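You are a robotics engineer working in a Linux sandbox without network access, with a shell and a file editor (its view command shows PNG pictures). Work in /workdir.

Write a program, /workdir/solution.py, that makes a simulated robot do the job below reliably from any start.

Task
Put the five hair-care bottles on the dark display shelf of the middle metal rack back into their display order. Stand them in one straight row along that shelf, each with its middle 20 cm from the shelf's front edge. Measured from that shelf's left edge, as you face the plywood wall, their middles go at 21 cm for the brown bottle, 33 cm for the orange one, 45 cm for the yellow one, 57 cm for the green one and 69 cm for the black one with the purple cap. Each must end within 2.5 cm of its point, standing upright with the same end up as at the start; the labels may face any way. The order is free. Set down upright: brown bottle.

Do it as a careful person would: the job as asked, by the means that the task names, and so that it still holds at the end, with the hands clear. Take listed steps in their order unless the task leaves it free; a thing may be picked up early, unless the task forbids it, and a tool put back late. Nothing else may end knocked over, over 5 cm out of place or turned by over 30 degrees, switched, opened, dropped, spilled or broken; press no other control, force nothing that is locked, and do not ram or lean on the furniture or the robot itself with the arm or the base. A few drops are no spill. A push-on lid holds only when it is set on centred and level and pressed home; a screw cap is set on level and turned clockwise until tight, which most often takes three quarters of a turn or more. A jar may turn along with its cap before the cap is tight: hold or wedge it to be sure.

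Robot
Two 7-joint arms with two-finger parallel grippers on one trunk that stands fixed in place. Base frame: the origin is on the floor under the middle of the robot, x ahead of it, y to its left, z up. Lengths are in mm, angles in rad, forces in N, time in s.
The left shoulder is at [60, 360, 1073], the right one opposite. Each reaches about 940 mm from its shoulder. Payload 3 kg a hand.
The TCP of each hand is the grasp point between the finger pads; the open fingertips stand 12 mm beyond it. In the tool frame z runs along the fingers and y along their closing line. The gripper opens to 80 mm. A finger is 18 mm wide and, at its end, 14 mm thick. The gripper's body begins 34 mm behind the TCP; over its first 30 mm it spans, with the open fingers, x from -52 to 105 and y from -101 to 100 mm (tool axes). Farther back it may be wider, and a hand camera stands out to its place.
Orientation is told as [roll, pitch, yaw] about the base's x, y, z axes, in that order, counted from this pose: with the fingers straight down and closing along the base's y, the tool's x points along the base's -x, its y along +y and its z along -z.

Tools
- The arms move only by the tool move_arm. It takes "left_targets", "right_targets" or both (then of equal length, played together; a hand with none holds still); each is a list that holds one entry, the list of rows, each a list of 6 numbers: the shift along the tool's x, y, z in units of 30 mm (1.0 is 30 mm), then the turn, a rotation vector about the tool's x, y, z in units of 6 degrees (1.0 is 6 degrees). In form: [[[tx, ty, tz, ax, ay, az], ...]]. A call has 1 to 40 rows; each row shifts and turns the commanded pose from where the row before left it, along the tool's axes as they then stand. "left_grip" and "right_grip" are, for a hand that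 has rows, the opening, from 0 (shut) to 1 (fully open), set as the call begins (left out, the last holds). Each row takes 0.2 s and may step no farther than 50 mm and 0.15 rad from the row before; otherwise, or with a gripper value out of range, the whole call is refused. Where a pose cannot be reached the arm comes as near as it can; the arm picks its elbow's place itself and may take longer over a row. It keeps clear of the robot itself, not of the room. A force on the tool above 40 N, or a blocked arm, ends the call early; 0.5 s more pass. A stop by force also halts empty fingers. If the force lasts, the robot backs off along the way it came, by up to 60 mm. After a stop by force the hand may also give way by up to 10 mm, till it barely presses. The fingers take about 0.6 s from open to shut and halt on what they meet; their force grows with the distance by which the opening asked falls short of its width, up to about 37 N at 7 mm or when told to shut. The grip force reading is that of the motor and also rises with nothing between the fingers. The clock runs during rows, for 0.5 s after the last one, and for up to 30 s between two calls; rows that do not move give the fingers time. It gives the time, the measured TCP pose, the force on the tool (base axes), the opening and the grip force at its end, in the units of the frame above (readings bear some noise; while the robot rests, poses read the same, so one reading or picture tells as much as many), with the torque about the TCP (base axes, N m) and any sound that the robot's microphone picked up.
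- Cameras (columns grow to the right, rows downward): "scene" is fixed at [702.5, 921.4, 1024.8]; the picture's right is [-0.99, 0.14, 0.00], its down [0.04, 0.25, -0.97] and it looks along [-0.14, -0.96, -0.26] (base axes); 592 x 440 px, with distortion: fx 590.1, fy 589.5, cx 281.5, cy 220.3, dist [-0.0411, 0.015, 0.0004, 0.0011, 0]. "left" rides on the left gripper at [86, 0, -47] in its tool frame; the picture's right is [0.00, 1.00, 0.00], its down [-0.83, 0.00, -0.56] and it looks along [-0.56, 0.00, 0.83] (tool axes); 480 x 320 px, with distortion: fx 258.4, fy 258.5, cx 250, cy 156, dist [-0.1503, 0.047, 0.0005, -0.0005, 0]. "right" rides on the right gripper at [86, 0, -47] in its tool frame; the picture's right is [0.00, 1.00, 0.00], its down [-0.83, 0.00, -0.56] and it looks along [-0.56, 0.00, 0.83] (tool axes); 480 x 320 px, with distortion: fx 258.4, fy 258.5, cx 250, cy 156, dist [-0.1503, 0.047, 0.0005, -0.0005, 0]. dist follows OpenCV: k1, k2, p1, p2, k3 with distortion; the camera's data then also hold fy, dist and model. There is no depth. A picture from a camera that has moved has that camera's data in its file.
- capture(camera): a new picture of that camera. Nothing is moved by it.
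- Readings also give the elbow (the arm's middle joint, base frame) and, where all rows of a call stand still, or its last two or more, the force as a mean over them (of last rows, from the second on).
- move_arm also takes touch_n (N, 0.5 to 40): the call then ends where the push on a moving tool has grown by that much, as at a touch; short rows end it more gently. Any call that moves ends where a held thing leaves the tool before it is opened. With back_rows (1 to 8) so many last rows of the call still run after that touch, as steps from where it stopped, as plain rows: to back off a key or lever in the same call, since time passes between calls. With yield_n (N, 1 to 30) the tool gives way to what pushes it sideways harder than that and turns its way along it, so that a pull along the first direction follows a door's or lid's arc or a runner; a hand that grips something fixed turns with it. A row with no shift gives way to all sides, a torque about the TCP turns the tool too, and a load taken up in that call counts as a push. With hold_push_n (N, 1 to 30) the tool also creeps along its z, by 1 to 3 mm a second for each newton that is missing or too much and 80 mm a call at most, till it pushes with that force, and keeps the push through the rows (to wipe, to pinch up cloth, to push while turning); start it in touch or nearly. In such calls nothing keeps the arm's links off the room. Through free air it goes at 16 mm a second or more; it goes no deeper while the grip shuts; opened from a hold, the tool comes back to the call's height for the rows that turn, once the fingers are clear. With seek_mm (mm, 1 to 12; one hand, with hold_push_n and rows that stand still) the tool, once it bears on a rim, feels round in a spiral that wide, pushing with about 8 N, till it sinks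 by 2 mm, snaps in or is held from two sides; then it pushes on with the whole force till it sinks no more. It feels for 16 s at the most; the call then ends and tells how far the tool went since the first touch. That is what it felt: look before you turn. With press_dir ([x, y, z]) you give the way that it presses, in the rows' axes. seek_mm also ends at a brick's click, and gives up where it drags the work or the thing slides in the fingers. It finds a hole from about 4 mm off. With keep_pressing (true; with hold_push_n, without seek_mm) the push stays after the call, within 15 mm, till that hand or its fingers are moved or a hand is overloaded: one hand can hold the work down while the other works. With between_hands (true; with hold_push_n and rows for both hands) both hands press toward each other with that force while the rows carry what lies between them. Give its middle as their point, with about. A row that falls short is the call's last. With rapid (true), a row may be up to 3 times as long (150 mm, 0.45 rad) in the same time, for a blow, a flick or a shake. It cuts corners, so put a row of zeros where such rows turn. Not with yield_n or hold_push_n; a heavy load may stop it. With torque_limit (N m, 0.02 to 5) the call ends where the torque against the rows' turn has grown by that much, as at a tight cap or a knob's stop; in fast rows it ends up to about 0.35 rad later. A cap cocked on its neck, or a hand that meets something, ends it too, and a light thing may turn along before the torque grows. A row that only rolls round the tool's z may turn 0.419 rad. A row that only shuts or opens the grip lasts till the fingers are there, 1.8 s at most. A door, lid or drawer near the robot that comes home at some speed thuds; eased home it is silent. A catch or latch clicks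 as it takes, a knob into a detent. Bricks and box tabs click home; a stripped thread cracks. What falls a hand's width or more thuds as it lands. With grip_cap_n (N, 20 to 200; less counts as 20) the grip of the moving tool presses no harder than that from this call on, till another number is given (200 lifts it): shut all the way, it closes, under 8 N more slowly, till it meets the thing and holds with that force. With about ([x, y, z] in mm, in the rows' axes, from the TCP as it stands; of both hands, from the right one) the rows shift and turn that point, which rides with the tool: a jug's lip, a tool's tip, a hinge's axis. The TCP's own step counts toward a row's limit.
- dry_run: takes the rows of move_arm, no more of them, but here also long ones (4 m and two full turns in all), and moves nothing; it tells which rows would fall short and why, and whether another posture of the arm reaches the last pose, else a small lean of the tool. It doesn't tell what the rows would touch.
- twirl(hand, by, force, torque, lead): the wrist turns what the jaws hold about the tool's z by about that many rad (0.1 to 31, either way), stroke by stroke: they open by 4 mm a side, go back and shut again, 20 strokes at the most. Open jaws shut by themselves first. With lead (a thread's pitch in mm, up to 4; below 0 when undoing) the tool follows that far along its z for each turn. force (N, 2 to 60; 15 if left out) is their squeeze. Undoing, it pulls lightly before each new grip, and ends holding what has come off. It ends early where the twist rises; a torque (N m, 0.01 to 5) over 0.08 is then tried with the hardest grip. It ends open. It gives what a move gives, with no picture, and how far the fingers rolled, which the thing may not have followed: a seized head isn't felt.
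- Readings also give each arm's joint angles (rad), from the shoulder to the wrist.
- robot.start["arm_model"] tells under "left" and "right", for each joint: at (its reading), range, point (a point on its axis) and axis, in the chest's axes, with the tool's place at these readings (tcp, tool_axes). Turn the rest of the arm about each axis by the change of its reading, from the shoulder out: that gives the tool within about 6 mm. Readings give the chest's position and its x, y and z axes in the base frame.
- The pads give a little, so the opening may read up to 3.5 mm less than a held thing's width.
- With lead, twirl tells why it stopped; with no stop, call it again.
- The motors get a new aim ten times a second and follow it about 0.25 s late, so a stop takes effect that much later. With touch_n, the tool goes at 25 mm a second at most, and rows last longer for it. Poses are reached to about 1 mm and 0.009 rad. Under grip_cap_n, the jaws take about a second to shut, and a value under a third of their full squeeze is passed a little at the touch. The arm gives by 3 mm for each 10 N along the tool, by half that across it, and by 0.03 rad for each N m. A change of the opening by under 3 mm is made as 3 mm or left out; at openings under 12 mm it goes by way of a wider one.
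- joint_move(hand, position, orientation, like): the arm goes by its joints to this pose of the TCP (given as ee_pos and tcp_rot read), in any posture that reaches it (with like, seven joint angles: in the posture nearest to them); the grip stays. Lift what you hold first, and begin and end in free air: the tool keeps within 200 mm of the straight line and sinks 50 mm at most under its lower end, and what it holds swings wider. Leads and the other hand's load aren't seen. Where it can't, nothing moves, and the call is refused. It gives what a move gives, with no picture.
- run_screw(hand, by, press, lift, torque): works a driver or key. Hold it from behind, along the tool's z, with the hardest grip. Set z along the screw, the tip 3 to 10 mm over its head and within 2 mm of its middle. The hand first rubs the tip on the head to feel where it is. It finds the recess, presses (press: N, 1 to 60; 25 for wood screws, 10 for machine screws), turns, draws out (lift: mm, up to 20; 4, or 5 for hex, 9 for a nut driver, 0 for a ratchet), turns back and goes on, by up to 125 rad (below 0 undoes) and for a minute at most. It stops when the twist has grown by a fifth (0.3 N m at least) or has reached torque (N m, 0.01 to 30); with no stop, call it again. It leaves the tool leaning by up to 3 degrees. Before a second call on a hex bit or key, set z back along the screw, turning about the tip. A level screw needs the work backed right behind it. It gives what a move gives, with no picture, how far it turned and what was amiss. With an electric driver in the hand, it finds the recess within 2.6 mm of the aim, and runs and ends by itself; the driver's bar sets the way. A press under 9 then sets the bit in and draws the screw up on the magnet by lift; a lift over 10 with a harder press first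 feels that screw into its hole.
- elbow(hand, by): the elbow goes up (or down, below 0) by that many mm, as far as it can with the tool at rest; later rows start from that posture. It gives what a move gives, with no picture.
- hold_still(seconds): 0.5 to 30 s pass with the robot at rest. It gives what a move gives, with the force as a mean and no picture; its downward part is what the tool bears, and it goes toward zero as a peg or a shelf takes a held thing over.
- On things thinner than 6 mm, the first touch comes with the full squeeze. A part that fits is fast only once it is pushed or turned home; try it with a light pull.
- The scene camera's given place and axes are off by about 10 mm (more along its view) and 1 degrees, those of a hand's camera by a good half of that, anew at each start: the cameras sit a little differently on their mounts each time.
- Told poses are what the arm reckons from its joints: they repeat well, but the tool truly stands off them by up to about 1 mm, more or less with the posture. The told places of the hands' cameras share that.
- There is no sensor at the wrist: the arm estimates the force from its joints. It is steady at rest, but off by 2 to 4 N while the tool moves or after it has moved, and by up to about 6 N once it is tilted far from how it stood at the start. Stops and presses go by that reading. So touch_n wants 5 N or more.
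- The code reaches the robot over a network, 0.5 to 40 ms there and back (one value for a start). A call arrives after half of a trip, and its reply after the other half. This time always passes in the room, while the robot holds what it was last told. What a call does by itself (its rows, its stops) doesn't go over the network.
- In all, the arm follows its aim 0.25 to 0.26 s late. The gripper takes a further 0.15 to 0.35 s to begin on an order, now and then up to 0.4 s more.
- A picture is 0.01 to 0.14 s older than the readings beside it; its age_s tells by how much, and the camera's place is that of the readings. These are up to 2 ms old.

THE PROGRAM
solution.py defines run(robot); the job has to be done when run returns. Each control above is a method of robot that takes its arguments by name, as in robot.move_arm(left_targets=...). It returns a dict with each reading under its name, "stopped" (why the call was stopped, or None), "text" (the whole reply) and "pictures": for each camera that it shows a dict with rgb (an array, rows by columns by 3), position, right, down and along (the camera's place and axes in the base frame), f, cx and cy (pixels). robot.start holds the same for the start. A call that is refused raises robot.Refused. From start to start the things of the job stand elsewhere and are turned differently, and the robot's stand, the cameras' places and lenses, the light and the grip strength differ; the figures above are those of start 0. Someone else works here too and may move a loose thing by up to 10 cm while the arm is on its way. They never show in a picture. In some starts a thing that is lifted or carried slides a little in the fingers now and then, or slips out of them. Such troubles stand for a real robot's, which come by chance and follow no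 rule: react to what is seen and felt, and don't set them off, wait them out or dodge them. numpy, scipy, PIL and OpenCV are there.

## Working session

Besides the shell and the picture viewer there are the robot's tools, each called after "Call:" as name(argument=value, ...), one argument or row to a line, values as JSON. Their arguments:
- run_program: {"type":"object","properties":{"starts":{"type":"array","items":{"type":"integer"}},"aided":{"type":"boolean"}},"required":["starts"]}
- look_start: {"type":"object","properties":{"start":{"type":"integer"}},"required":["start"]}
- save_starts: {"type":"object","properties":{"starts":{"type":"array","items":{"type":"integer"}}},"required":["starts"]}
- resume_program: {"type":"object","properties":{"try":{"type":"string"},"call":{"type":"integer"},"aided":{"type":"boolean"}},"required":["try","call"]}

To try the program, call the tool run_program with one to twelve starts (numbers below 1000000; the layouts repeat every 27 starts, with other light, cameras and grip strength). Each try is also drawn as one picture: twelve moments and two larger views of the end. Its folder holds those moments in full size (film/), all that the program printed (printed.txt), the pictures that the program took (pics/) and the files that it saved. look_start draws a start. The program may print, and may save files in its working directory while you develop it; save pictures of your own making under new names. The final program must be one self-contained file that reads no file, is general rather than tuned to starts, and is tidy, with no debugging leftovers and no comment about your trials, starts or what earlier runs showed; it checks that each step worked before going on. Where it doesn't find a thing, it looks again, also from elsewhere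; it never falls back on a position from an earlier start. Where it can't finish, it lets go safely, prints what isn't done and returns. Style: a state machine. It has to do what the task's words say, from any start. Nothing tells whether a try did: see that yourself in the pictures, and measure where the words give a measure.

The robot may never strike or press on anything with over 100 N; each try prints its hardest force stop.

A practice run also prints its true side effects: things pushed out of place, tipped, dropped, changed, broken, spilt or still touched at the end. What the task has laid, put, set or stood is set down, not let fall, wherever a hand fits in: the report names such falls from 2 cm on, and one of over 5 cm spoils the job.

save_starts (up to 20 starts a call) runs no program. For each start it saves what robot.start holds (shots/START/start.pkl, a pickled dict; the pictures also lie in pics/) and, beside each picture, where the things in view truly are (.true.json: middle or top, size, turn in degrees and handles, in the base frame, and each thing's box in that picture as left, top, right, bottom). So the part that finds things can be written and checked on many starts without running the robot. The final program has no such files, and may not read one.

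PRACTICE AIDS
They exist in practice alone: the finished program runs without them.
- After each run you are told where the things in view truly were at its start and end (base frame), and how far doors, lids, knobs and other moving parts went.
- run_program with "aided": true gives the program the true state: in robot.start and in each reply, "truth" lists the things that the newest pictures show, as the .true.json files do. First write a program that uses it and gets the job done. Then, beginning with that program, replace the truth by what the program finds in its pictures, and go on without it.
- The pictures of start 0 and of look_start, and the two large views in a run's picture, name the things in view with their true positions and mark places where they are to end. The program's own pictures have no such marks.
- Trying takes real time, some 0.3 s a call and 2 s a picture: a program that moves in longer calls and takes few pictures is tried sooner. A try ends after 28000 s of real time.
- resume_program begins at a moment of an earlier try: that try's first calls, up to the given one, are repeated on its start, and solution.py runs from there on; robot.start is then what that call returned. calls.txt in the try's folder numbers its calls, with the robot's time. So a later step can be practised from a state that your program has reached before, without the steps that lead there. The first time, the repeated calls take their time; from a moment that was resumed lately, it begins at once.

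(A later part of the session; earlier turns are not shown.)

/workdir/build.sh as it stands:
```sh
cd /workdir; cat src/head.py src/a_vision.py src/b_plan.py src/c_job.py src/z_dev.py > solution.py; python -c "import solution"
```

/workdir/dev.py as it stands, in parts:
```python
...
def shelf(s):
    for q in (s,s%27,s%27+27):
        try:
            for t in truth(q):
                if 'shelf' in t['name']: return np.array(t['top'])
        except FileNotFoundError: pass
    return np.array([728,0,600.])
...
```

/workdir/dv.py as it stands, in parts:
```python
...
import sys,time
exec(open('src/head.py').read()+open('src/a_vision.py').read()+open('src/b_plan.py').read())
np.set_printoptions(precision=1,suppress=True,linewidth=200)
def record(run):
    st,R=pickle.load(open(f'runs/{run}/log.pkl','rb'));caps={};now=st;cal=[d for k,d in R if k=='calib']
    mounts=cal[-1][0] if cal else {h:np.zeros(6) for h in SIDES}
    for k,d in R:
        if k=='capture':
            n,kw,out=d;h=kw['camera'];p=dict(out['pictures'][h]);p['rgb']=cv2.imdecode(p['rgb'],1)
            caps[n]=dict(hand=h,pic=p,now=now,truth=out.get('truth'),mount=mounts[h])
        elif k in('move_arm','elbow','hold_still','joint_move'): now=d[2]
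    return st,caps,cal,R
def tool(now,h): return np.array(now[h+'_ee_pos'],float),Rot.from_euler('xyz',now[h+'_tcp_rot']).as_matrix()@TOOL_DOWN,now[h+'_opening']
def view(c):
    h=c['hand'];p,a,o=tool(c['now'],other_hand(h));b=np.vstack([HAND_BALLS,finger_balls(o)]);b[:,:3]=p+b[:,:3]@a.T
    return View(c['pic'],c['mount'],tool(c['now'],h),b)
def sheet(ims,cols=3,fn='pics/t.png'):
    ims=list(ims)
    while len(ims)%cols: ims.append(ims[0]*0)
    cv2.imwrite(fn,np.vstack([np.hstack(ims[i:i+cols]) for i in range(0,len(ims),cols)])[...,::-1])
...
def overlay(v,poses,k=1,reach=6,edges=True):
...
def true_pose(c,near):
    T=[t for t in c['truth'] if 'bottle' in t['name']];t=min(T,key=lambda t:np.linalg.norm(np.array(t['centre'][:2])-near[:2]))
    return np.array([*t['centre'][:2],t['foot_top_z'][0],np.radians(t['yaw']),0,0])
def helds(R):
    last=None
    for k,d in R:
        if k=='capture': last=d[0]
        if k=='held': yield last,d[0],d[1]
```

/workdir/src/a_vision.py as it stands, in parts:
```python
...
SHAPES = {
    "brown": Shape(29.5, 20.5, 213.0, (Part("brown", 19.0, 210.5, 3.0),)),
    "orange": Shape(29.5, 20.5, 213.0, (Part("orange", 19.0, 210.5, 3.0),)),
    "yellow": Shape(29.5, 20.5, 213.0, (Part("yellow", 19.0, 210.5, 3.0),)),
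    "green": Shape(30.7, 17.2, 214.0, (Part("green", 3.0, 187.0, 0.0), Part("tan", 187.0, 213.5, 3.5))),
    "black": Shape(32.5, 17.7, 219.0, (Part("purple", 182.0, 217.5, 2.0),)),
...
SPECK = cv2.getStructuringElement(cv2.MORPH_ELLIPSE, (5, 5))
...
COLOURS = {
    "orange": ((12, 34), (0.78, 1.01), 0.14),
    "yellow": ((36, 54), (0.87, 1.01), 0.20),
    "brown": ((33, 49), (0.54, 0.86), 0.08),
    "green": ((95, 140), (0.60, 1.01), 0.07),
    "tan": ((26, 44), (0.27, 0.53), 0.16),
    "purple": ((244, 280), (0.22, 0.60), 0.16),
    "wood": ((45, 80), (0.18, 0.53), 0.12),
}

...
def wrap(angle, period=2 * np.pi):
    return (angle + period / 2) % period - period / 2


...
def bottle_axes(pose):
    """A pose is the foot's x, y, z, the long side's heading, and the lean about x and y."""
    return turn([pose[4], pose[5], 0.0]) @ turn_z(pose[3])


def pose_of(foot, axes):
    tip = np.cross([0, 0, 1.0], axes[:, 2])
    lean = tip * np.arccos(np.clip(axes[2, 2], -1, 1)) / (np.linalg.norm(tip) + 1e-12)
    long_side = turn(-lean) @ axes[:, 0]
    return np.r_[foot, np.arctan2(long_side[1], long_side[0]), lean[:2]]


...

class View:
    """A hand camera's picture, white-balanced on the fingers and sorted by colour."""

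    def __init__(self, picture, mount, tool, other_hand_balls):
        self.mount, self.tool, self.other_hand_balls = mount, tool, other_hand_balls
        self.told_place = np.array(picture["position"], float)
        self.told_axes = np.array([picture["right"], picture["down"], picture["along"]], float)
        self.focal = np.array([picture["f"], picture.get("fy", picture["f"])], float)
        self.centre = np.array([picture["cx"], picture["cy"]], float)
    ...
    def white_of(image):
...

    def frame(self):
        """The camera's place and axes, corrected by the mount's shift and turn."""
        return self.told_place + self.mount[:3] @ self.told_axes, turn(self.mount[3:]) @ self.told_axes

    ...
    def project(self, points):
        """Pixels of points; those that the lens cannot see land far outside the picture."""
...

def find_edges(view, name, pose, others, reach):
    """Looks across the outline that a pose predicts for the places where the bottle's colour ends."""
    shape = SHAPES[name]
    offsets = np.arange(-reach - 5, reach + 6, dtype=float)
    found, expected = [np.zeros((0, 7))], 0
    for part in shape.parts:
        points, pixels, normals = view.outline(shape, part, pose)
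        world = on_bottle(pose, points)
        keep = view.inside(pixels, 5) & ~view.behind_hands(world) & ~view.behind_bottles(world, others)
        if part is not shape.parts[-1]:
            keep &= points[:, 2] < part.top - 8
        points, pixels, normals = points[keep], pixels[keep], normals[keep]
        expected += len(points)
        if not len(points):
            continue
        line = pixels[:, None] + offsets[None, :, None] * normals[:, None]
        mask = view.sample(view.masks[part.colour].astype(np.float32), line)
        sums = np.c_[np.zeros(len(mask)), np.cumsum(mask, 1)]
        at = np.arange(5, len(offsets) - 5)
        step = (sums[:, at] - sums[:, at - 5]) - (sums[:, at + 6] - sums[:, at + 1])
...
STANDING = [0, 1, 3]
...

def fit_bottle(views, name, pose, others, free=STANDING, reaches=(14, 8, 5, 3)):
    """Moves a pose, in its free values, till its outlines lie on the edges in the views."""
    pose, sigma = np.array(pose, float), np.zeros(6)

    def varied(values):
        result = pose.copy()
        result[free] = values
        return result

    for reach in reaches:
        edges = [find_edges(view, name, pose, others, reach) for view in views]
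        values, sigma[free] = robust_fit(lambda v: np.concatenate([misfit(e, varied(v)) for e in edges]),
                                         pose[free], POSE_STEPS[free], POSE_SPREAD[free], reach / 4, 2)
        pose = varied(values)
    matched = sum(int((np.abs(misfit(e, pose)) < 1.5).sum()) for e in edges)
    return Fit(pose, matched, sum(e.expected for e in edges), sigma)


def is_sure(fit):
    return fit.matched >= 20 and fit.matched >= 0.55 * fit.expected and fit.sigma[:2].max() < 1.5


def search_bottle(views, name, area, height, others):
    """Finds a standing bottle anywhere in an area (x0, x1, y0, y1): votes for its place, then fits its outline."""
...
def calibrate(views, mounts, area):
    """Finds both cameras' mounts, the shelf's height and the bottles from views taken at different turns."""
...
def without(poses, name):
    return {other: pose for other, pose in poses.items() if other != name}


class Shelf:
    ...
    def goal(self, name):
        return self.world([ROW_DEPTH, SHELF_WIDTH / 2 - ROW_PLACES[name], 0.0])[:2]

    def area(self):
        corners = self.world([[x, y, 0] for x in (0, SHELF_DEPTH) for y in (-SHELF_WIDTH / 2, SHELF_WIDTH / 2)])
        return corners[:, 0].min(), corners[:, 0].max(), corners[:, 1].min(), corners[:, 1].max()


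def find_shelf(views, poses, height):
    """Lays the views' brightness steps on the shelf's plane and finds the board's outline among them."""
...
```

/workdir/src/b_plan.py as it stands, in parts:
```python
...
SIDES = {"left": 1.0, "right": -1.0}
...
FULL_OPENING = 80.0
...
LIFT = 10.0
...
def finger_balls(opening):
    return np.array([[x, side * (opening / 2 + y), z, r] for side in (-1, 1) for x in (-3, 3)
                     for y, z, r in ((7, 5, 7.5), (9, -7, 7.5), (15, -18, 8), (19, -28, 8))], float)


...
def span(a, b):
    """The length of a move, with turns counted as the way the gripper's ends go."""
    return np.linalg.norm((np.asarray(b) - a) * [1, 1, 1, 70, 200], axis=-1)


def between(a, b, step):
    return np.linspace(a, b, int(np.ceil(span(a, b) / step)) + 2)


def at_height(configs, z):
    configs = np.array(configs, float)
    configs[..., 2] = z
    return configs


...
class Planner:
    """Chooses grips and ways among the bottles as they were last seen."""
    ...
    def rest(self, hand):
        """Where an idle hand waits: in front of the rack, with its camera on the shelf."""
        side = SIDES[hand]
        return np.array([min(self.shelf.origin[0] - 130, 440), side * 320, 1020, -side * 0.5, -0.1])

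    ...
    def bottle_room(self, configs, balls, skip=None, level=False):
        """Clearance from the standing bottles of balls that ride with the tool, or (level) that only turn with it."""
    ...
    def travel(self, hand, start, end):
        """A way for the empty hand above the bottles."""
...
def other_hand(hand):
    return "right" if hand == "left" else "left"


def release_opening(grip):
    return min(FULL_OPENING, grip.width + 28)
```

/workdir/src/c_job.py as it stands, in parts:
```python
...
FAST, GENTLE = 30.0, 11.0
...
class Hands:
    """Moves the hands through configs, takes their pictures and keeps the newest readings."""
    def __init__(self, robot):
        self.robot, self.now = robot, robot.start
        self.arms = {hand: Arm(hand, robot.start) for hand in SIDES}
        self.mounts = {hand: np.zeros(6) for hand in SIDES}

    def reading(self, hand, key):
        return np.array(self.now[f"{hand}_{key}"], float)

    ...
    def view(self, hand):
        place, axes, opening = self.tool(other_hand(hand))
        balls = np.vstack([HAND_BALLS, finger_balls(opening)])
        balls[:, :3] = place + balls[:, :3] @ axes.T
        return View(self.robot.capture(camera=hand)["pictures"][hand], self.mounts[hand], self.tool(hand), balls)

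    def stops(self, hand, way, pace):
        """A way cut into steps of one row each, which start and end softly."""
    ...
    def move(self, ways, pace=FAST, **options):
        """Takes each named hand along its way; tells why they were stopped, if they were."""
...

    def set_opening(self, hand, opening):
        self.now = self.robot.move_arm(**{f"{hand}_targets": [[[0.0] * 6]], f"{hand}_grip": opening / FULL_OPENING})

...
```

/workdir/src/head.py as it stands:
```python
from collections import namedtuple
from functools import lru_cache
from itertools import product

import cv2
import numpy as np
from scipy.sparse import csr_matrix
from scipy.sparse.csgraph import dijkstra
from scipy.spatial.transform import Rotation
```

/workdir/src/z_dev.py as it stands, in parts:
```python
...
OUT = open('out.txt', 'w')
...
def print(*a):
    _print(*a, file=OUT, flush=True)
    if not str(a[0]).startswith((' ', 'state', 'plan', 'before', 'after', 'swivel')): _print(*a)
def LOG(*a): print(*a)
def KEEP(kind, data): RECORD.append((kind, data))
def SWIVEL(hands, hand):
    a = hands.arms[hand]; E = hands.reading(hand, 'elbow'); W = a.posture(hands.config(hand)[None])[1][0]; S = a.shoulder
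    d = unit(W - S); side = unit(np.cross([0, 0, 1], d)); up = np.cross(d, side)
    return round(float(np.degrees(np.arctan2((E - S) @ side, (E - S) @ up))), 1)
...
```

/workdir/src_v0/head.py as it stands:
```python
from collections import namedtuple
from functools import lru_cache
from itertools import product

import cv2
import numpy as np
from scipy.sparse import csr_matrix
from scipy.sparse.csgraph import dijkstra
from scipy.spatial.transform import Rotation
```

View /workdir/pics/t.png

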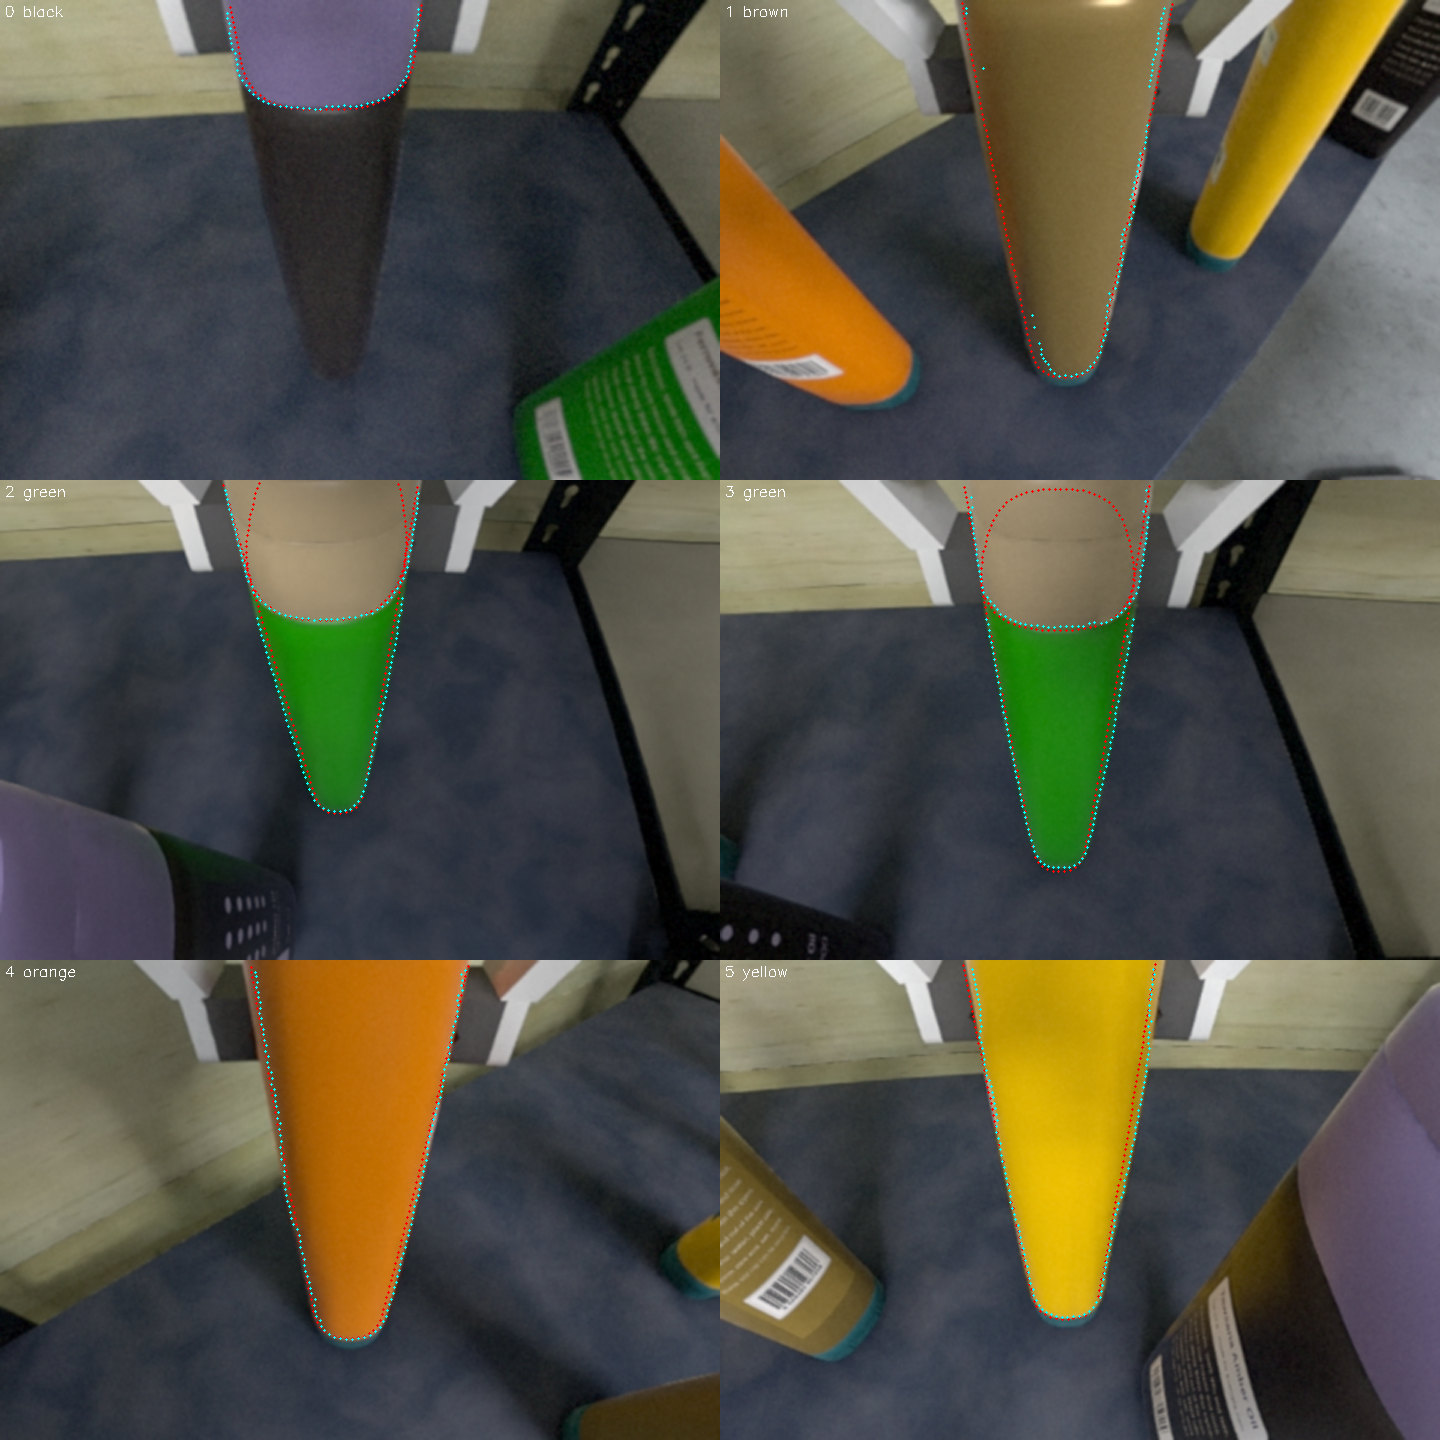

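```bash
cd /workdir; python - <<'E'
s=open('src/a_vision.py').read()
s=s.replace("def find_edges(view, name, pose, others, reach):","def find_edges(view, name, pose, others, reach, below=np.inf):")
s=s.replace("""        if part is not shape.parts[-1]:
            keep &= points[:, 2] < part.top - 8
""","""        keep &= points[:, 2] < (below if part is shape.parts[-1] else min(below, part.top - 8))
""")
s=s.replace("def fit_bottle(views, name, pose, others, free=STANDING, reaches=(14, 8, 5, 3)):","def fit_bottle(views, name, pose, others, free=STANDING, reaches=(14, 8, 5, 3), below=np.inf):")
s=s.replace("edges = [find_edges(view, name, pose, others, reach) for view in views]\n        values","edges = [find_edges(view, name, pose, others, reach, below) for view in views]\n        values")
s=s.replace('''def is_sure(fit):''','''def fit_rim(view, name, pose):
    """Shifts a pose till the lower rim of the bottle's main colour lies where a close view shows it."""
    return fit_bottle([view], name, pose, {}, free=[0, 1], reaches=(20, 10, 4), below=SHAPES[name].parts[0].foot + 12)


def is_sure(fit):''')
open('src/a_vision.py','w').write(s)
E
python - <<'E'
from dv import *
for s in range(6):
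    st,caps,cal,R=record(f'008_start{s}');out=[]
    H=list(helds(R))
    for n,name,exp in H[::2][:6]:
        ref=caps[n-2];c=caps[n];h=c['hand']
        p=true_pose(ref,exp);f0=fit_rim(view(ref),name,p)
        P0,A0,_=tool(ref['now'],h);P1,A1,_=tool(c['now'],h)
        e=pose_of(P1+A1@((f0.pose[:3]-P0)@A0),A1@A0.T@bottle_axes(f0.pose))
        f=fit_rim(view(c),name,e)
        out.append(f"{name[:3]} {f0.pose[:2]-p[:2]} {f0.matched}/{f0.expected} d{f.pose[:2]-e[:2]} {f.matched}")
    print(s,' | '.join(out))
st,caps,cal,R=record('007_start0')
for name,ns in (('yellow',[63,66,69,72,75]),('black',[34,37,40,43,46]),('green',[175,178,181,184,187]),('brown',[95,98,101,104,107,110]),('orange',[127,130,133,136,139,142,145])):
    ref=caps[ns[0]];h=ref['hand'];P0,A0,_=tool(ref['now'],h);p=true_pose(ref,P0);f0=fit_rim(view(ref),name,p);out=[]
    for n in ns[1:]:
        c=caps[n];P1,A1,_=tool(c['now'],h);e=pose_of(P1+A1@((f0.pose[:3]-P0)@A0),A1@A0.T@bottle_axes(f0.pose));f=fit_rim(view(c),name,e)
        out.append(f"{f.pose[:2]-e[:2]} {f.matched}/{f.expected}")
    print(name,h,f0.matched,out)
E
```

```text
0 bla [-0.5  0.4] 47/59 d[0.3 0.1] 46 | bla [-0.7  0.4] 41/57 d[0.2 0. ] 50 | bla [-0.2  0.6] 39/58 d[-0.1 -0. ] 45 | bla [-0.6  0.7] 47/58 d[0.3 0.1] 41 | bla [-0.2  0.7] 41/58 d[ 0.1 -0.3] 49 | bla [-0.1  1.3] 39/58 d[-0.9 -0.7] 30
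1 bro [-0.4 -2.2] 12/18 d[ 0.1 -0.6] 8 | bro [-1.2 -4.8] 8/19 d[0.6 3.6] 12 | bro [-0.3 -4.3] 7/19 d[-0.2  2.2] 11 | bro [-0.1 -2.1] 12/19 d[-1.6  1. ] 9 | bro [-0.4 -3. ] 9/18 d[-0.2  1. ] 12 | bro [-0.  -4.5] 7/19 d[-0.4  0.6] 9
2 gre [0.8 0.1] 13/13 d[-0.  -0.1] 13 | gre [0.8 0. ] 12/12 d[0.2 0.7] 12 | gre [0.7 0.4] 13/14 d[-0.3  0.1] 13 | gre [1.  0.6] 12/12 d[-0.1 -0.2] 12 | gre [1.  0.5] 14/14 d[-0.2 -0.3] 13 | gre [0.8 0.1] 13/13 d[0.1 0.3] 13
3 gre [1.8 0.7] 15/15 d[0.1 0.1] 15 | gre [2.4 0.2] 15/15 d[-0.5 -0. ] 15 | gre [1.8 0.3] 15/15 d[-0.5 -0.2] 15 | gre [1.2 0.3] 15/15 d[-0.5 -0.8] 15 | gre [2.  0.4] 15/15 d[0.3 0.1] 15 | gre [2.1 0.3] 15/15 d[-0.2  0. ] 15
4 ora [-0.9 -0.7] 19/19 d[0.1 0.7] 18 | ora [-0.9 -0.2] 18/18 d[-0.4 -0.2] 18 | ora [-0.4 -0.3] 18/18 d[-0.1  1. ] 18 | ora [-0.4 -0.2] 18/18 d[-0.3  0.3] 18 | ora [-0.3 -0.3] 19/19 d[-0.2  0.6] 18 | ora [-0.5 -0.7] 18/18 d[ 0.2 -0.1] 18
5 yel [ 0.8 -0.3] 17/17 d[ 0.2 -0.2] 17 | yel [ 0.9 -0.5] 17/17 d[-0.2 -0.2] 17 | yel [ 0.5 -0.9] 17/17 d[-0.3 -0.1] 17 | yel [ 1.4 -0. ] 18/18 d[-0.2 -0.2] 17 | yel [ 1.3 -1. ] 17/17 d[-0.1 -0.1] 17 | yel [ 1.1 -0.3] 17/17 d[-0.5 -0.6] 17
yellow left 12 ['[-0.2  0.4] 12/17', '[-17.9   8.6] 9/18', '[-29.4   4.8] 8/17', '[-27.9  -4.5] 3/16']
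black right 55 ['[0.2 0.1] 53/56', '[0.7 0.2] 53/55', '[ 0.2 -0.1] 50/56', '[ 0.4 -0. ] 50/56']
green right 17 ['[  2.1 -22.7] 8/22', '[0. 0.] 0/17', '[0. 0.] 0/17', '[-22.5   6.1] 9/22']
brown left 7 ['[-0.2 -0.4] 7/16', '[ 1.  -0.1] 11/18', '[ 0.9 -6.8] 6/18', '[1.6 1.7] 14/17', '[1.5 1.5] 12/16']
orange left 15 ['[-0.   0.5] 16/18', '[0.4 0.1] 19/19', '[1.4 1.1] 18/18', '[1.4 1.2] 18/18', '[1.1 1.6] 18/18', '[1.1 1.9] 18/18']
```

```bash
cd /workdir; python - <<'E'
from dv import *
ims=[]
for run,n in (('008_start1',35),('007_start0',95),('007_start0',104)):
    st,caps,cal,R=record(run);c=caps[n];v=view(c);p=true_pose(c,tool(c['now'],c['hand'])[0])
    hsv=cv2.cvtColor(cv2.GaussianBlur(v.image,(0,0),.8),cv2.COLOR_RGB2HSV)
    for z in (40,110):
        u,r=v.project(np.r_[p[:2]-15*tool(c['now'],c['hand'])[1][:2,0]*-1,p[2]+z]).astype(int);w=28 if z==40 else 40
        row=hsv[r,u-w:u+w+1:w//7]
        print(run,n,z,'H',row[:,0].round().astype(int),'\n   S',(row[:,1]*100).round().astype(int),'V',(row[:,2]*100).round().astype(int))
    ims+= [overlay(v,{'brown':p}),np.repeat(v.masks['brown'][::-1,::-1,None]*255,3,2)]
    print(View.white_of(c['pic']['rgb'].astype(np.float32)/255),View.white_of(caps[20]['pic']['rgb'].astype(np.float32)/255))
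sheet(ims,2)
E
```

```text
Traceback (most recent call last):
  File "<stdin>", line 4, in <module>
KeyError: 35
```

View /workdir/pics/t.png

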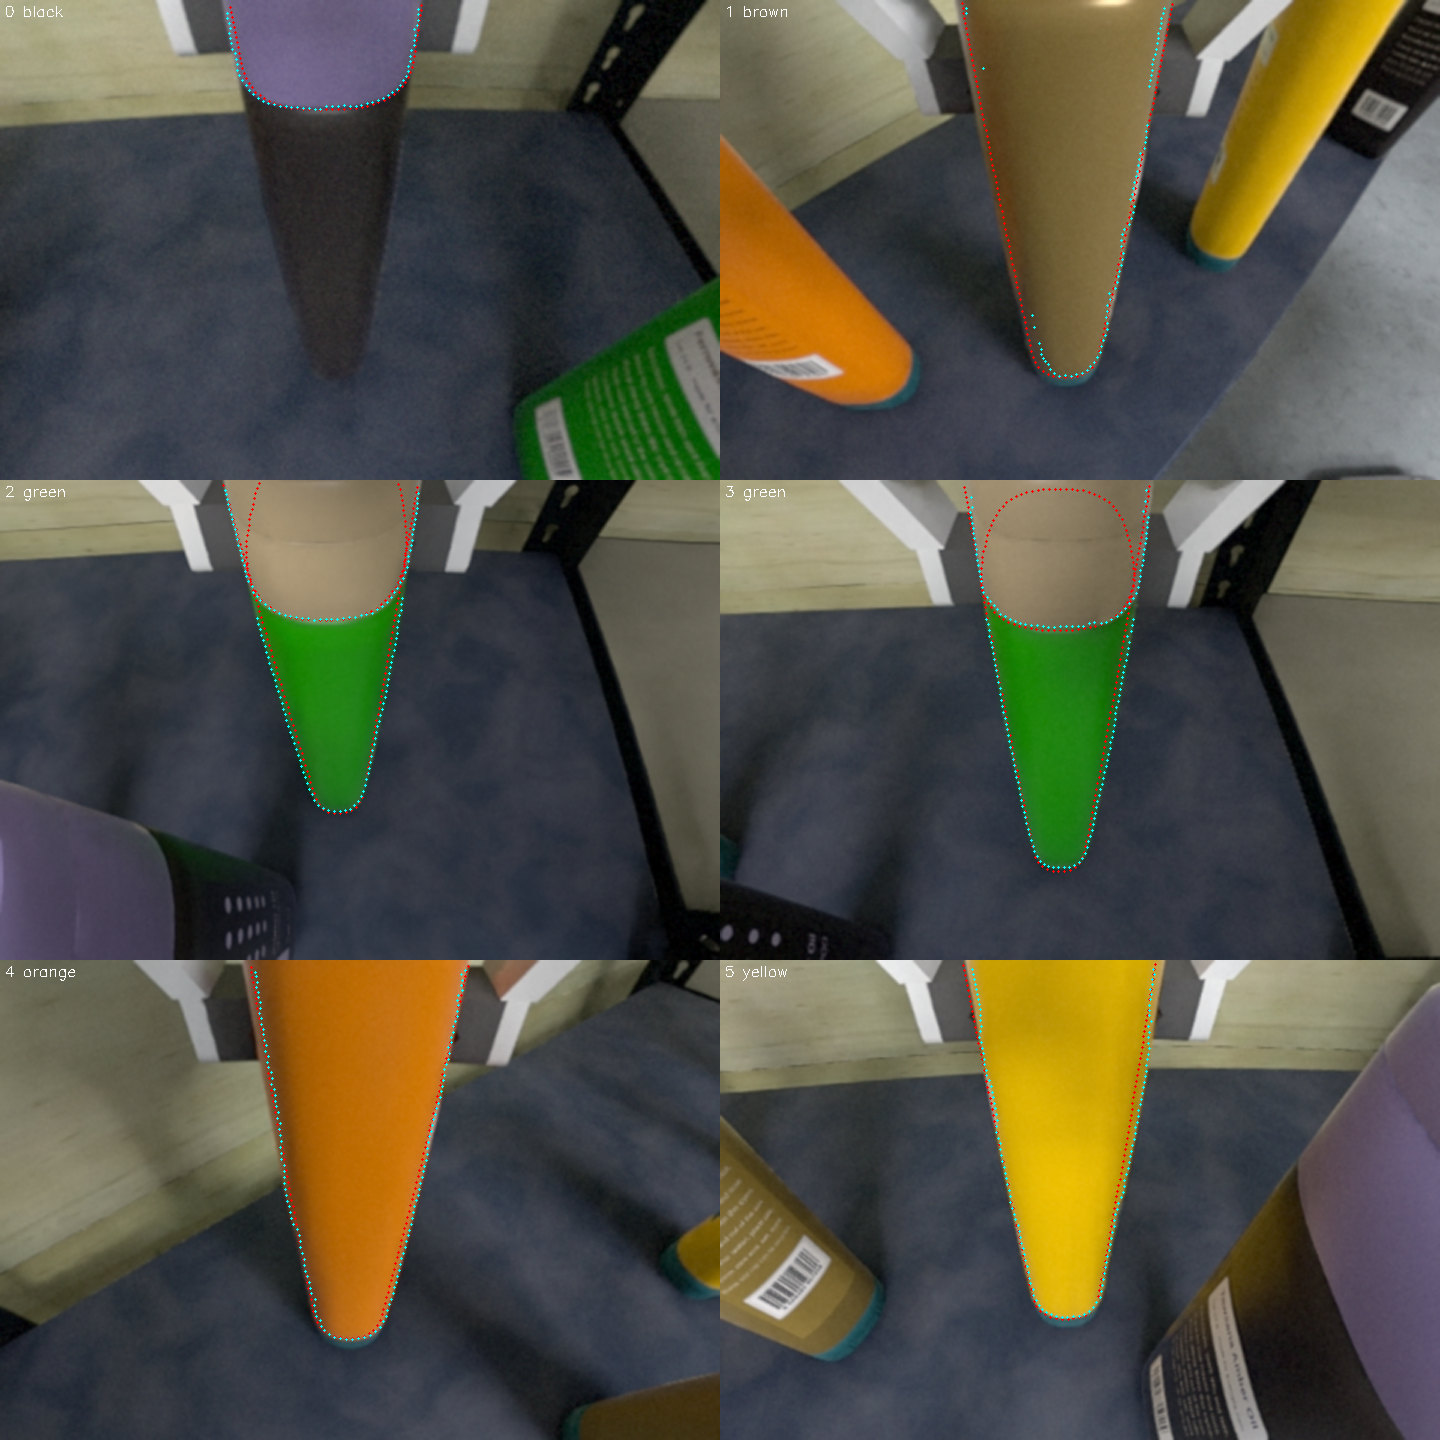

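```bash
cd /workdir; python - <<'E'
from dv import *
for run,n in (('008_start1',None),('007_start0',95),('007_start0',104)):
    st,caps,cal,R=record(run);n=n or next(helds(R))[0];c=caps[n];v=view(c);P,A,_=tool(c['now'],c['hand']);p=true_pose(c,P)
    hsv=cv2.cvtColor(cv2.GaussianBlur(v.image,(0,0),.8),cv2.COLOR_RGB2HSV)
    for z in (40,110):
        u,r=v.project(np.r_[p[:2]+15*A[:2,0],p[2]+z]).astype(int);w=28 if z==40 else 42
        row=hsv[r,u-w:u+w+1:w//7]
        print(run,n,z,'H',row[:,0].round().astype(int),'\n   S',(row[:,1]*100).round().astype(int),'V',(row[:,2]*100).round().astype(int))
    print(View.white_of(c['pic']['rgb'].astype(np.float32)/255)*100,[View.white_of(k['pic']['rgb'].astype(np.float32)/255)*100 for k in caps.values() if k['hand']==c['hand']][:3])
E
```

```text
008_start1 34 40 H [238  39  40  40  38  40  40  40  40  39  39  38  34  26  90] 
   S [ 6 52 58 59 61 61 61 63 61 59 60 55 49 33  5] V [14 35 37 35 34 33 31 30 29 28 24 20 18 16  5]
008_start1 34 110 H [218  38  39  40  40  40  40  39  41  40  40  37  28  25 175] 
   S [41 40 57 59 59 62 62 63 64 65 68 67 73 63 16] V [15 33 39 37 37 34 33 31 29 27 24 20 20 23  6]
[ 96.3 100.  107.3] [array([ 96.3, 100. , 105.1], dtype=float32), array([ 96.4, 100. , 105.9], dtype=float32), array([ 95.8, 100. , 106.5], dtype=float32)]
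007_start0 95 40 H [216  80  37  36  35  35  34  33  33  30  26  25  26  26  36] 
   S [46 15 62 66 68 68 69 69 68 68 67 65 60 56 47] V [12 22 32 31 27 24 22 20 19 17 16 15 14 14  5]
007_start0 95 110 H [222 219  35  35  35  35  34  33  31  30  29  33  34  29 232] 
   S [29 20 55 64 69 73 74 77 80 83 85 80 74 43 15] V [17 16 37 34 31 27 25 23 20 19 18 16 14 15 16]
[ 89.3 100.  111. ] [array([ 93.5, 100. , 105.8], dtype=float32), array([ 93.8, 100. , 107.4], dtype=float32), array([ 93.3, 100. , 107.3], dtype=float32)]
007_start0 104 40 H [219 191  41  39  40  39  39  38  37  37  33  26  27  27  27] 
   S [41 28 49 59 60 62 65 64 65 66 75 90 97 97 98] V [15 20 31 33 33 31 29 28 28 28 29 65 79 81 83]
007_start0 104 110 H [221 223  41  40  40  39  39  38  37  37  37  38  37  36 156] 
   S [26 26 45 60 63 65 67 70 72 73 73 71 67 41 13] V [19 18 33 35 34 31 30 29 27 26 26 22 16 12  7]
[ 94.8 100.  107.8] [array([ 93.5, 100. , 105.8], dtype=float32), array([ 93.8, 100. , 107.4], dtype=float32), array([ 93.3, 100. , 107.3], dtype=float32)]
```

```bash
cd /workdir; python - <<'E'
s=open('src/a_vision.py').read()
s=s.replace('"brown": ((33, 49), (0.54, 0.86), 0.08)','"brown": ((27, 49), (0.50, 0.86), 0.08)')
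a=s.index('class View:');b=s.index('    def frame(self):')
s=s[:a]+'''def white_of(picture):
    """A camera's colour cast, from the white fingers at the foot of its picture."""
    image = cv2.GaussianBlur(picture["rgb"].astype(np.float32) / 255, (0, 0), 1.0)
    pixels = image[3 * len(image) // 4:].reshape(-1, 3)
    high, low = pixels.max(1), pixels.min(1)
    grey = pixels[(high < 0.96) & (high > 0.1) & (low > 0.78 * high) & (pixels[:, 2] > 0.88 * pixels[:, 1])]
    if len(grey) < 100:
        return np.ones(3, np.float32)
    grey = grey[grey[:, 1] >= np.median(grey[:, 1])]
    return np.median(grey / grey[:, 1:2], 0)


class View:
    """A hand camera's picture, white-balanced and sorted by colour."""

    def __init__(self, picture, white, mount, tool, other_hand_balls):
        self.mount, self.tool, self.other_hand_balls = mount, tool, other_hand_balls
        self.told_place = np.array(picture["position"], float)
        self.told_axes = np.array([picture["right"], picture["down"], picture["along"]], float)
        self.focal = np.array([picture["f"], picture.get("fy", picture["f"])], float)
        self.centre = np.array([picture["cx"], picture["cy"]], float)
        self.dist = np.array(picture.get("dist", np.zeros(5)), float)
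        image = picture["rgb"].astype(np.float32) / 255 / white
        self.size = np.array(image.shape[1::-1])
        self.image = cv2.GaussianBlur(image, (0, 0), 0.6)
        hue, sat, val = cv2.split(cv2.cvtColor(cv2.GaussianBlur(image, (0, 0), 1.0), cv2.COLOR_RGB2HSV))
        self.masks = {}
        for colour, (hues, sats, least) in COLOURS.items():
            mask = (hue > hues[0]) & (hue < hues[1]) & (sat > sats[0]) & (sat < sats[1]) & (val > least)
            self.masks[colour] = cv2.morphologyEx(mask.astype(np.uint8), cv2.MORPH_OPEN, SPECK)

'''+s[b:]
s=s.replace('    "wood": ((45, 80), (0.18, 0.53), 0.12),\n','')
s=s.replace('''def fit_rim(view, name, pose):''','''def fit_rim(view, name, pose, others):''').replace("fit_bottle([view], name, pose, {}, free=[0, 1], reaches=(20, 10, 4), below=SHAPES[name].parts[0].foot + 12)","fit_bottle([view], name, pose, others, [0, 1], (20, 10, 4), SHAPES[name].parts[0].foot + 12)")
open('src/a_vision.py','w').write(s)
d=open('dv.py').read()
d=d.replace("mount=mounts[h])","mount=mounts[h],white=whites.setdefault(h,white_of(p)) if h not in whites else whites[h])").replace("caps={};now=st;","caps={};whites={};now=st;").replace("View(c['pic'],c['mount']","View(c['pic'],c['white'],c['mount']")
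open('dv.py','w').write(d)

s=open('src/c_job.py').read()
s=s.replace('''        self.mounts = {hand: np.zeros(6) for hand in SIDES}
''','''        self.mounts = {hand: np.zeros(6) for hand in SIDES}
        self.whites = {}
''')
s=s.replace('''        return View(self.robot.capture(camera=hand)["pictures"][hand], self.mounts[hand], self.tool(hand), balls)
''','''        picture = self.robot.capture(camera=hand)["pictures"][hand]
        if hand not in self.whites:
            self.whites[hand] = white_of(picture)
        return View(picture, self.whites[hand], self.mounts[hand], self.tool(hand), balls)

    def views(self):
        return [self.view(hand) for hand in SIDES]
''')
a=s.index('    def set_opening(')
s=s[:a]+'''    def set_opening(self, hand, opening, rest=0.0):
        rows = [[0.0] * 6] * (1 + round(rest / 0.2))
        self.now = self.robot.move_arm(**{f"{hand}_targets": [rows], f"{hand}_grip": float(opening / FULL_OPENING)})

    def untwist(self, hand):
        """Takes the twist out of a steep upper arm, so that the elbow stays on top when the arm reaches out."""
        for _ in range(3):
            q = self.reading(hand, "joint angles")
            LOG('before', hand, q)
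            if abs(q[0] - q[2]) < 0.25:
                return
            half = (q[0] + q[2]) / 2
            self.now = self.robot.joint_move(hand=hand, position=self.reading(hand, "ee_pos").tolist(),
                                             orientation=self.reading(hand, "tcp_rot").tolist(),
                                             like=np.r_[half, q[1], half, q[3:]].tolist())


# --------------------------------------------------------------------- the job

# The left hand's viewpoints as x, y, z, yaw and pitch (degrees); the right hand mirrors them.
VIEWPOINTS = [(520, 170, 1030, 0, 8), (540, 170, 1030, 45, 15), (490, 170, 950, 0, -12), (560, 180, 1010, -45, 8),
              (700, 170, 1020, 0, 12)]
IN_FRONT = (430, 1000, -520, 560)
PLACED = 9.0
STEP = 15.0


class Job:
    """The state machine: each state is a method that does one step, checks it and returns the next state."""

    def __init__(self, robot):
        self.hands = Hands(robot)
        self.poses, self.lost = {}, set()
        self.shelf = self.planner = self.grip = self.stops = self.hold = None

    def run(self):
        state = self.survey
        for _ in range(330):
            LOG('state', state.__name__) if state != self.carry else 0
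            state = state()
            if not state:
                break

    def tour(self):
        views = []
        for x, y, z, yaw, pitch in VIEWPOINTS:
            self.hands.move({hand: [x, side * y, z, side * np.radians(yaw), np.radians(pitch)]
                             for hand, side in SIDES.items()})
            if not views:
                for hand in SIDES:
                    self.hands.untwist(hand)
            views += self.hands.views()
        return views

    def survey(self):
        hands = self.hands
        hands.move({hand: at_height(hands.config(hand), 960) for hand in SIDES})
        views = self.tour()
        for hand in SIDES:
            LOG('swivel', hand, SWIVEL(hands, hand))
        height, self.poses = calibrate(views, hands.mounts, IN_FRONT)
        self.shelf = find_shelf(views, self.poses, height)
        self.planner = Planner(hands.arms, self.shelf, self.poses)
        hands.move({hand: self.planner.travel(hand, hands.config(hand), self.planner.rest(hand)) for hand in SIDES})
        KEEP('calib', (hands.mounts, self.shelf.origin, self.shelf.axes, dict(self.poses)))
        self.track(hands.views())
        return self.choose

    def track(self, views, held=None):
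        """Brings the standing bottles' poses up to date; tells whether one is no longer where it was."""
        KEEP('look', (len(views), held, {n: p.copy() for n, p in self.poses.items()}))
        changed = False
        for name, pose in without(self.poses, held).items():
            others = without(self.poses, name)
            fit = fit_bottle(views, name, pose, others)
            if not is_sure(fit):
                missing = fit.expected >= 40 and fit.matched < 0.25 * fit.expected
                was = fit
                fit = search_bottle(views, name, self.shelf.area(), self.shelf.origin[2], others)
                if not (fit and is_sure(fit)):
                    if missing:
                        LOG('  missing', name, was.matched, was.expected, fit and (fit.matched, fit.expected, fit.pose))
                    continue
            shift, turned = np.linalg.norm(fit.pose[:2] - pose[:2]), wrap(fit.pose[3] - pose[3], np.pi)
            moved = shift > 7 + 3 * fit.sigma[:2].max() or abs(turned) > 0.25 + 3 * fit.sigma[3]
            if moved:
                LOG('  moved', name, shift, turned, fit.matched, fit.expected, fit.pose, fit.sigma)
            if moved or (not held and fit.sigma[:2].max() < 0.4 and fit.sigma[3] < 0.025):
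                self.poses[name] = fit.pose
            changed |= moved
        return changed

    def unplaced(self):
        return [name for name, pose in self.poses.items() if np.linalg.norm(pose[:2] - self.shelf.goal(name)) > PLACED]

    def go(self, hand, end):
        start = self.hands.config(hand)
        if span(start, end) > 5:
            self.hands.move({hand: self.planner.travel(hand, start, end)})

    def choose(self):
        if not self.unplaced():
            return self.finish
        plan = self.planner.choose(self.unplaced())
        LOG('plan', plan and (plan.grip.hand, plan.grip.name, plan.grip.config, plan.grip.across, plan.final, plan.path[1:, [0, 1, 3]].round(1).tolist()))
        if not plan:
            return None
        self.grip = plan.grip
        self.stops = [stop for a, b in zip(plan.path, plan.path[1:]) for stop in between(a, b, STEP)[1:]]
        return self.approach

    def approach(self):
        grip = self.grip
        self.go(other_hand(grip.hand), self.planner.rest(other_hand(grip.hand)))
        self.go(grip.hand, at_height(grip.config, self.planner.hover))
        self.hands.set_opening(grip.hand, grip.opening)
        return self.choose if self.track(self.hands.views()) else self.descend

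    def aim(self):
        pose, config = self.poses[self.grip.name], self.hands.config(self.grip.hand)
        return np.r_[pose[:2], self.grip.config[2], config[3] + wrap(pose[3] - config[3], np.pi / 2), config[4]]

    def descend(self):
        grip = self.grip
        top = self.shelf.origin[2] + SHAPES[grip.name].height
        if self.hands.move({grip.hand: at_height(self.aim(), top + 22)}) or self.track(self.hands.views()):
            return self.withdraw
        if self.hands.move({grip.hand: self.aim()}, GENTLE, touch_n=8):
            return self.withdraw
        view, pose = self.hands.view(grip.hand), self.poses[grip.name]
        rim = fit_rim(view, grip.name, pose, without(self.poses, grip.name))
        LOG('  between', rim.matched, rim.expected, rim.pose[:2] - pose[:2])
        if self.track([view], grip.name) or self.is_off(rim, pose, 7):
            return self.withdraw
        return self.grasp

    @staticmethod
    def is_off(rim, pose, tolerance):
        return rim.expected >= 8 and (rim.matched < 0.35 * rim.expected or np.linalg.norm(rim.pose[:2] - pose[:2]) > tolerance)

    def held_pose(self):
        place, axes, _ = self.hands.tool(self.grip.hand)
        return pose_of(place + axes @ self.hold[0], axes @ self.hold[1])

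    def grasp(self):
        grip, hands = self.grip, self.hands
        hands.set_opening(grip.hand, 0.0)
        place, axes, opening = hands.tool(grip.hand)
        if abs(opening - grip.width - 1) > 5:
            LOG('BADGRIP', opening)
            return self.release
        pose = np.r_[place[:2], self.shelf.origin[2], hands.config(grip.hand)[3] + grip.across * np.pi / 2, 0, 0]
        rim = fit_rim(hands.view(grip.hand), grip.name, pose, without(self.poses, grip.name))
        LOG('  ref', rim.matched, rim.expected, rim.pose[:2] - pose[:2])
        self.hold = (rim.pose[:3] - place) @ axes, axes.T @ bottle_axes(pose)
        self.stops.insert(0, hands.config(grip.hand) + [0, 0, LIFT, 0, 0])
        return self.carry

    def carry(self):
        grip, hands = self.grip, self.hands
        stopped = hands.move({grip.hand: self.stops.pop(0)}, GENTLE)
        pose = self.poses[grip.name] = self.held_pose()
        views = [hands.view(grip.hand)]
        rim = fit_rim(views[0], grip.name, pose, without(self.poses, grip.name))
        LOG('  held', rim.matched, rim.expected, rim.pose[:2] - pose[:2])
        KEEP('held', (grip.name, pose))
        if hands.reading(grip.hand, "opening") < grip.width - 12:
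            LOG('SLIPPED OUT')
            return self.withdraw
        if stopped or self.is_off(rim, pose, 4.5):
            LOG('SLID', grip.name)
            hands.view(other_hand(grip.hand))
            return self.set_down
        if len(self.stops) % 4 == 0:
            views.append(hands.view(other_hand(grip.hand)))
        if self.track(views, grip.name):
            self.stops = []
        return self.carry if self.stops else self.set_down

    def set_down(self):
        grip, hands = self.grip, self.hands
        hands.move({grip.hand: at_height(hands.config(grip.hand), grip.config[2] - 2)}, 3.0, touch_n=7)
        hands.view(grip.hand)
        hands.set_opening(grip.hand, grip.width + 10, rest=1.6)
        config = hands.config(grip.hand)
        self.poses[grip.name] = np.r_[config[:2], self.shelf.origin[2], config[3] + grip.across * np.pi / 2, 0, 0]
        return self.regrip if self.stops else self.release

    def regrip(self):
        grip, hands = self.grip, self.hands
        pose, others = self.poses[grip.name], without(self.poses, grip.name)
        views = [hands.view(grip.hand), hands.view(other_hand(grip.hand))]
        fit = fit_bottle(views, grip.name, pose, others, [0, 1], (24, 14, 8, 5))
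        LOG('  regrip', fit.matched, fit.expected, fit.pose[:2] - pose[:2])
        if fit.matched < 0.35 * fit.expected:
            return self.release
        self.poses[grip.name] = fit.pose
        return self.release if hands.move({grip.hand: self.aim()}, GENTLE, touch_n=8) else self.grasp

    def release(self):
        grip, hands = self.grip, self.hands
        config = hands.config(grip.hand)[None]
        opening = release_opening(grip)
        while opening > grip.width + 14 and self.planner.bottle_room(config, finger_balls(opening), grip.name)[0] < 5:
            opening -= 4
        hands.set_opening(grip.hand, opening)
        return self.withdraw

    def withdraw(self):
        hand = self.grip.hand
        self.hands.move({hand: at_height(self.hands.config(hand), self.planner.hover)}, 15.0)
        self.track(self.hands.views())
        return self.choose

    def finish(self):
        for hand in SIDES:
            self.go(hand, self.planner.rest(hand))
        self.track(self.hands.views())
        if self.unplaced():
            return self.choose
        LOG('end', {name: (pose[:2] - self.shelf.goal(name)).round(1).tolist() for name, pose in self.poses.items()})


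def run(robot):
    Job(robot).run()
'''
open('src/c_job.py','w').write(s)
s=open('src/b_plan.py').read()
s=s.replace("return np.linspace(a, b, int(np.ceil(span(a, b) / step)) + 2)","return np.linspace(a, b, int(span(a, b) / step) + 2)")
open('src/b_plan.py','w').write(s)
E
sh build.sh
```

```text
(no output)
```

Call:
run_program(
  starts=[0],
  aided=true,
)

```text
start 0: the program ran to its end; ended at 552 s after 641 calls; force stops 0; side effects: none; picture: runs/009_start0/film.png
truly, at the start (base frame, mm): conditioner bottle middle [592.0, 69.0, 706.0], turned -168.0 degrees; middle rack display shelf top [728.0, 0.0, 600.0], turned -90.0 degrees; conditioner bottle middle [666.0, 281.0, 706.0], turned 102.0 degrees; conditioner bottle middle [666.0, 152.0, 706.0], turned -77.0 degrees; shampoo bottle middle [594.0, -285.0, 703.0], turned 0.0 degrees; shampoo bottle middle [669.0, -169.0, 705.0], turned 0.0 degrees; flip lid middle [594.0, -285.0, 810.0], turned to -0.0 degrees (shut 0.0, open 165.0); flip lid middle [669.0, -169.0, 815.0], turned to -0.0 degrees (shut 0.0, open 165.0); flip lid middle [666.0, 281.0, 605.0], turned to 0.0 degrees (shut 0.0, open 165.0); flip lid middle [666.0, 152.0, 605.0], turned to 0.0 degrees (shut 0.0, open 165.0); flip lid middle [592.0, 69.0, 605.0], turned to 0.0 degrees (shut 0.0, open 165.0)
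truly, at the end (base frame, mm): conditioner bottle middle [750.0, 0.0, 706.0], turned 177.0 degrees; middle rack display shelf top [728.0, 0.0, 600.0], turned -90.0 degrees; conditioner bottle middle [753.0, 122.0, 706.0], turned -157.0 degrees; conditioner bottle middle [749.0, 239.0, 706.0], turned -4.0 degrees; shampoo bottle middle [749.0, -120.0, 703.0], turned -48.0 degrees; shampoo bottle middle [750.0, -240.0, 705.0], turned 0.0 degrees; flip lid middle [750.0, -240.0, 815.0], turned to -0.0 degrees (shut 0.0, open 165.0); flip lid middle [749.0, -120.0, 810.0], turned to -0.0 degrees (shut 0.0, open 165.0)
truly, parts that move: flip lid turns from 0 (shut) to 165 (open) degrees: -0 at the start, -0 to -0 on the way, -0 at the end; flip lid turns from 0 (shut) to 165 (open) degrees: -0 at the start, -0 to -0 on the way, -0 at the end; flip lid turns from 0 (shut) to 165 (open) degrees: 0 at the start, 0 to 0 on the way, 0 at the end; flip lid turns from 0 (shut) to 165 (open) degrees: 0 at the start, 0 to 0 on the way, 0 at the end; flip lid turns from 0 (shut) to 165 (open) degrees: 0 at the start, 0 to 0 on the way, 0 at the end; flip lid turns from 0 (shut) to 165 (open) degrees: -0 at the start, -0 to -0 on the way, -0 at the end; flip lid turns from 0 (shut) to 165 (open) degrees: -0 at the start, -0 to -0 on the way, -0 at the end; flip lid turns from 0 (shut) to 165 (open) degrees: -0 at the start, -0 to -0 on the way, -0 at the end
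end {'brown': [0.5, -0.0], 'orange': [2.7, 2.6], 'yellow': [0.8, 0.8], 'green': [-0.9, -0.7], 'black': [-0.5, -0.1]}
```

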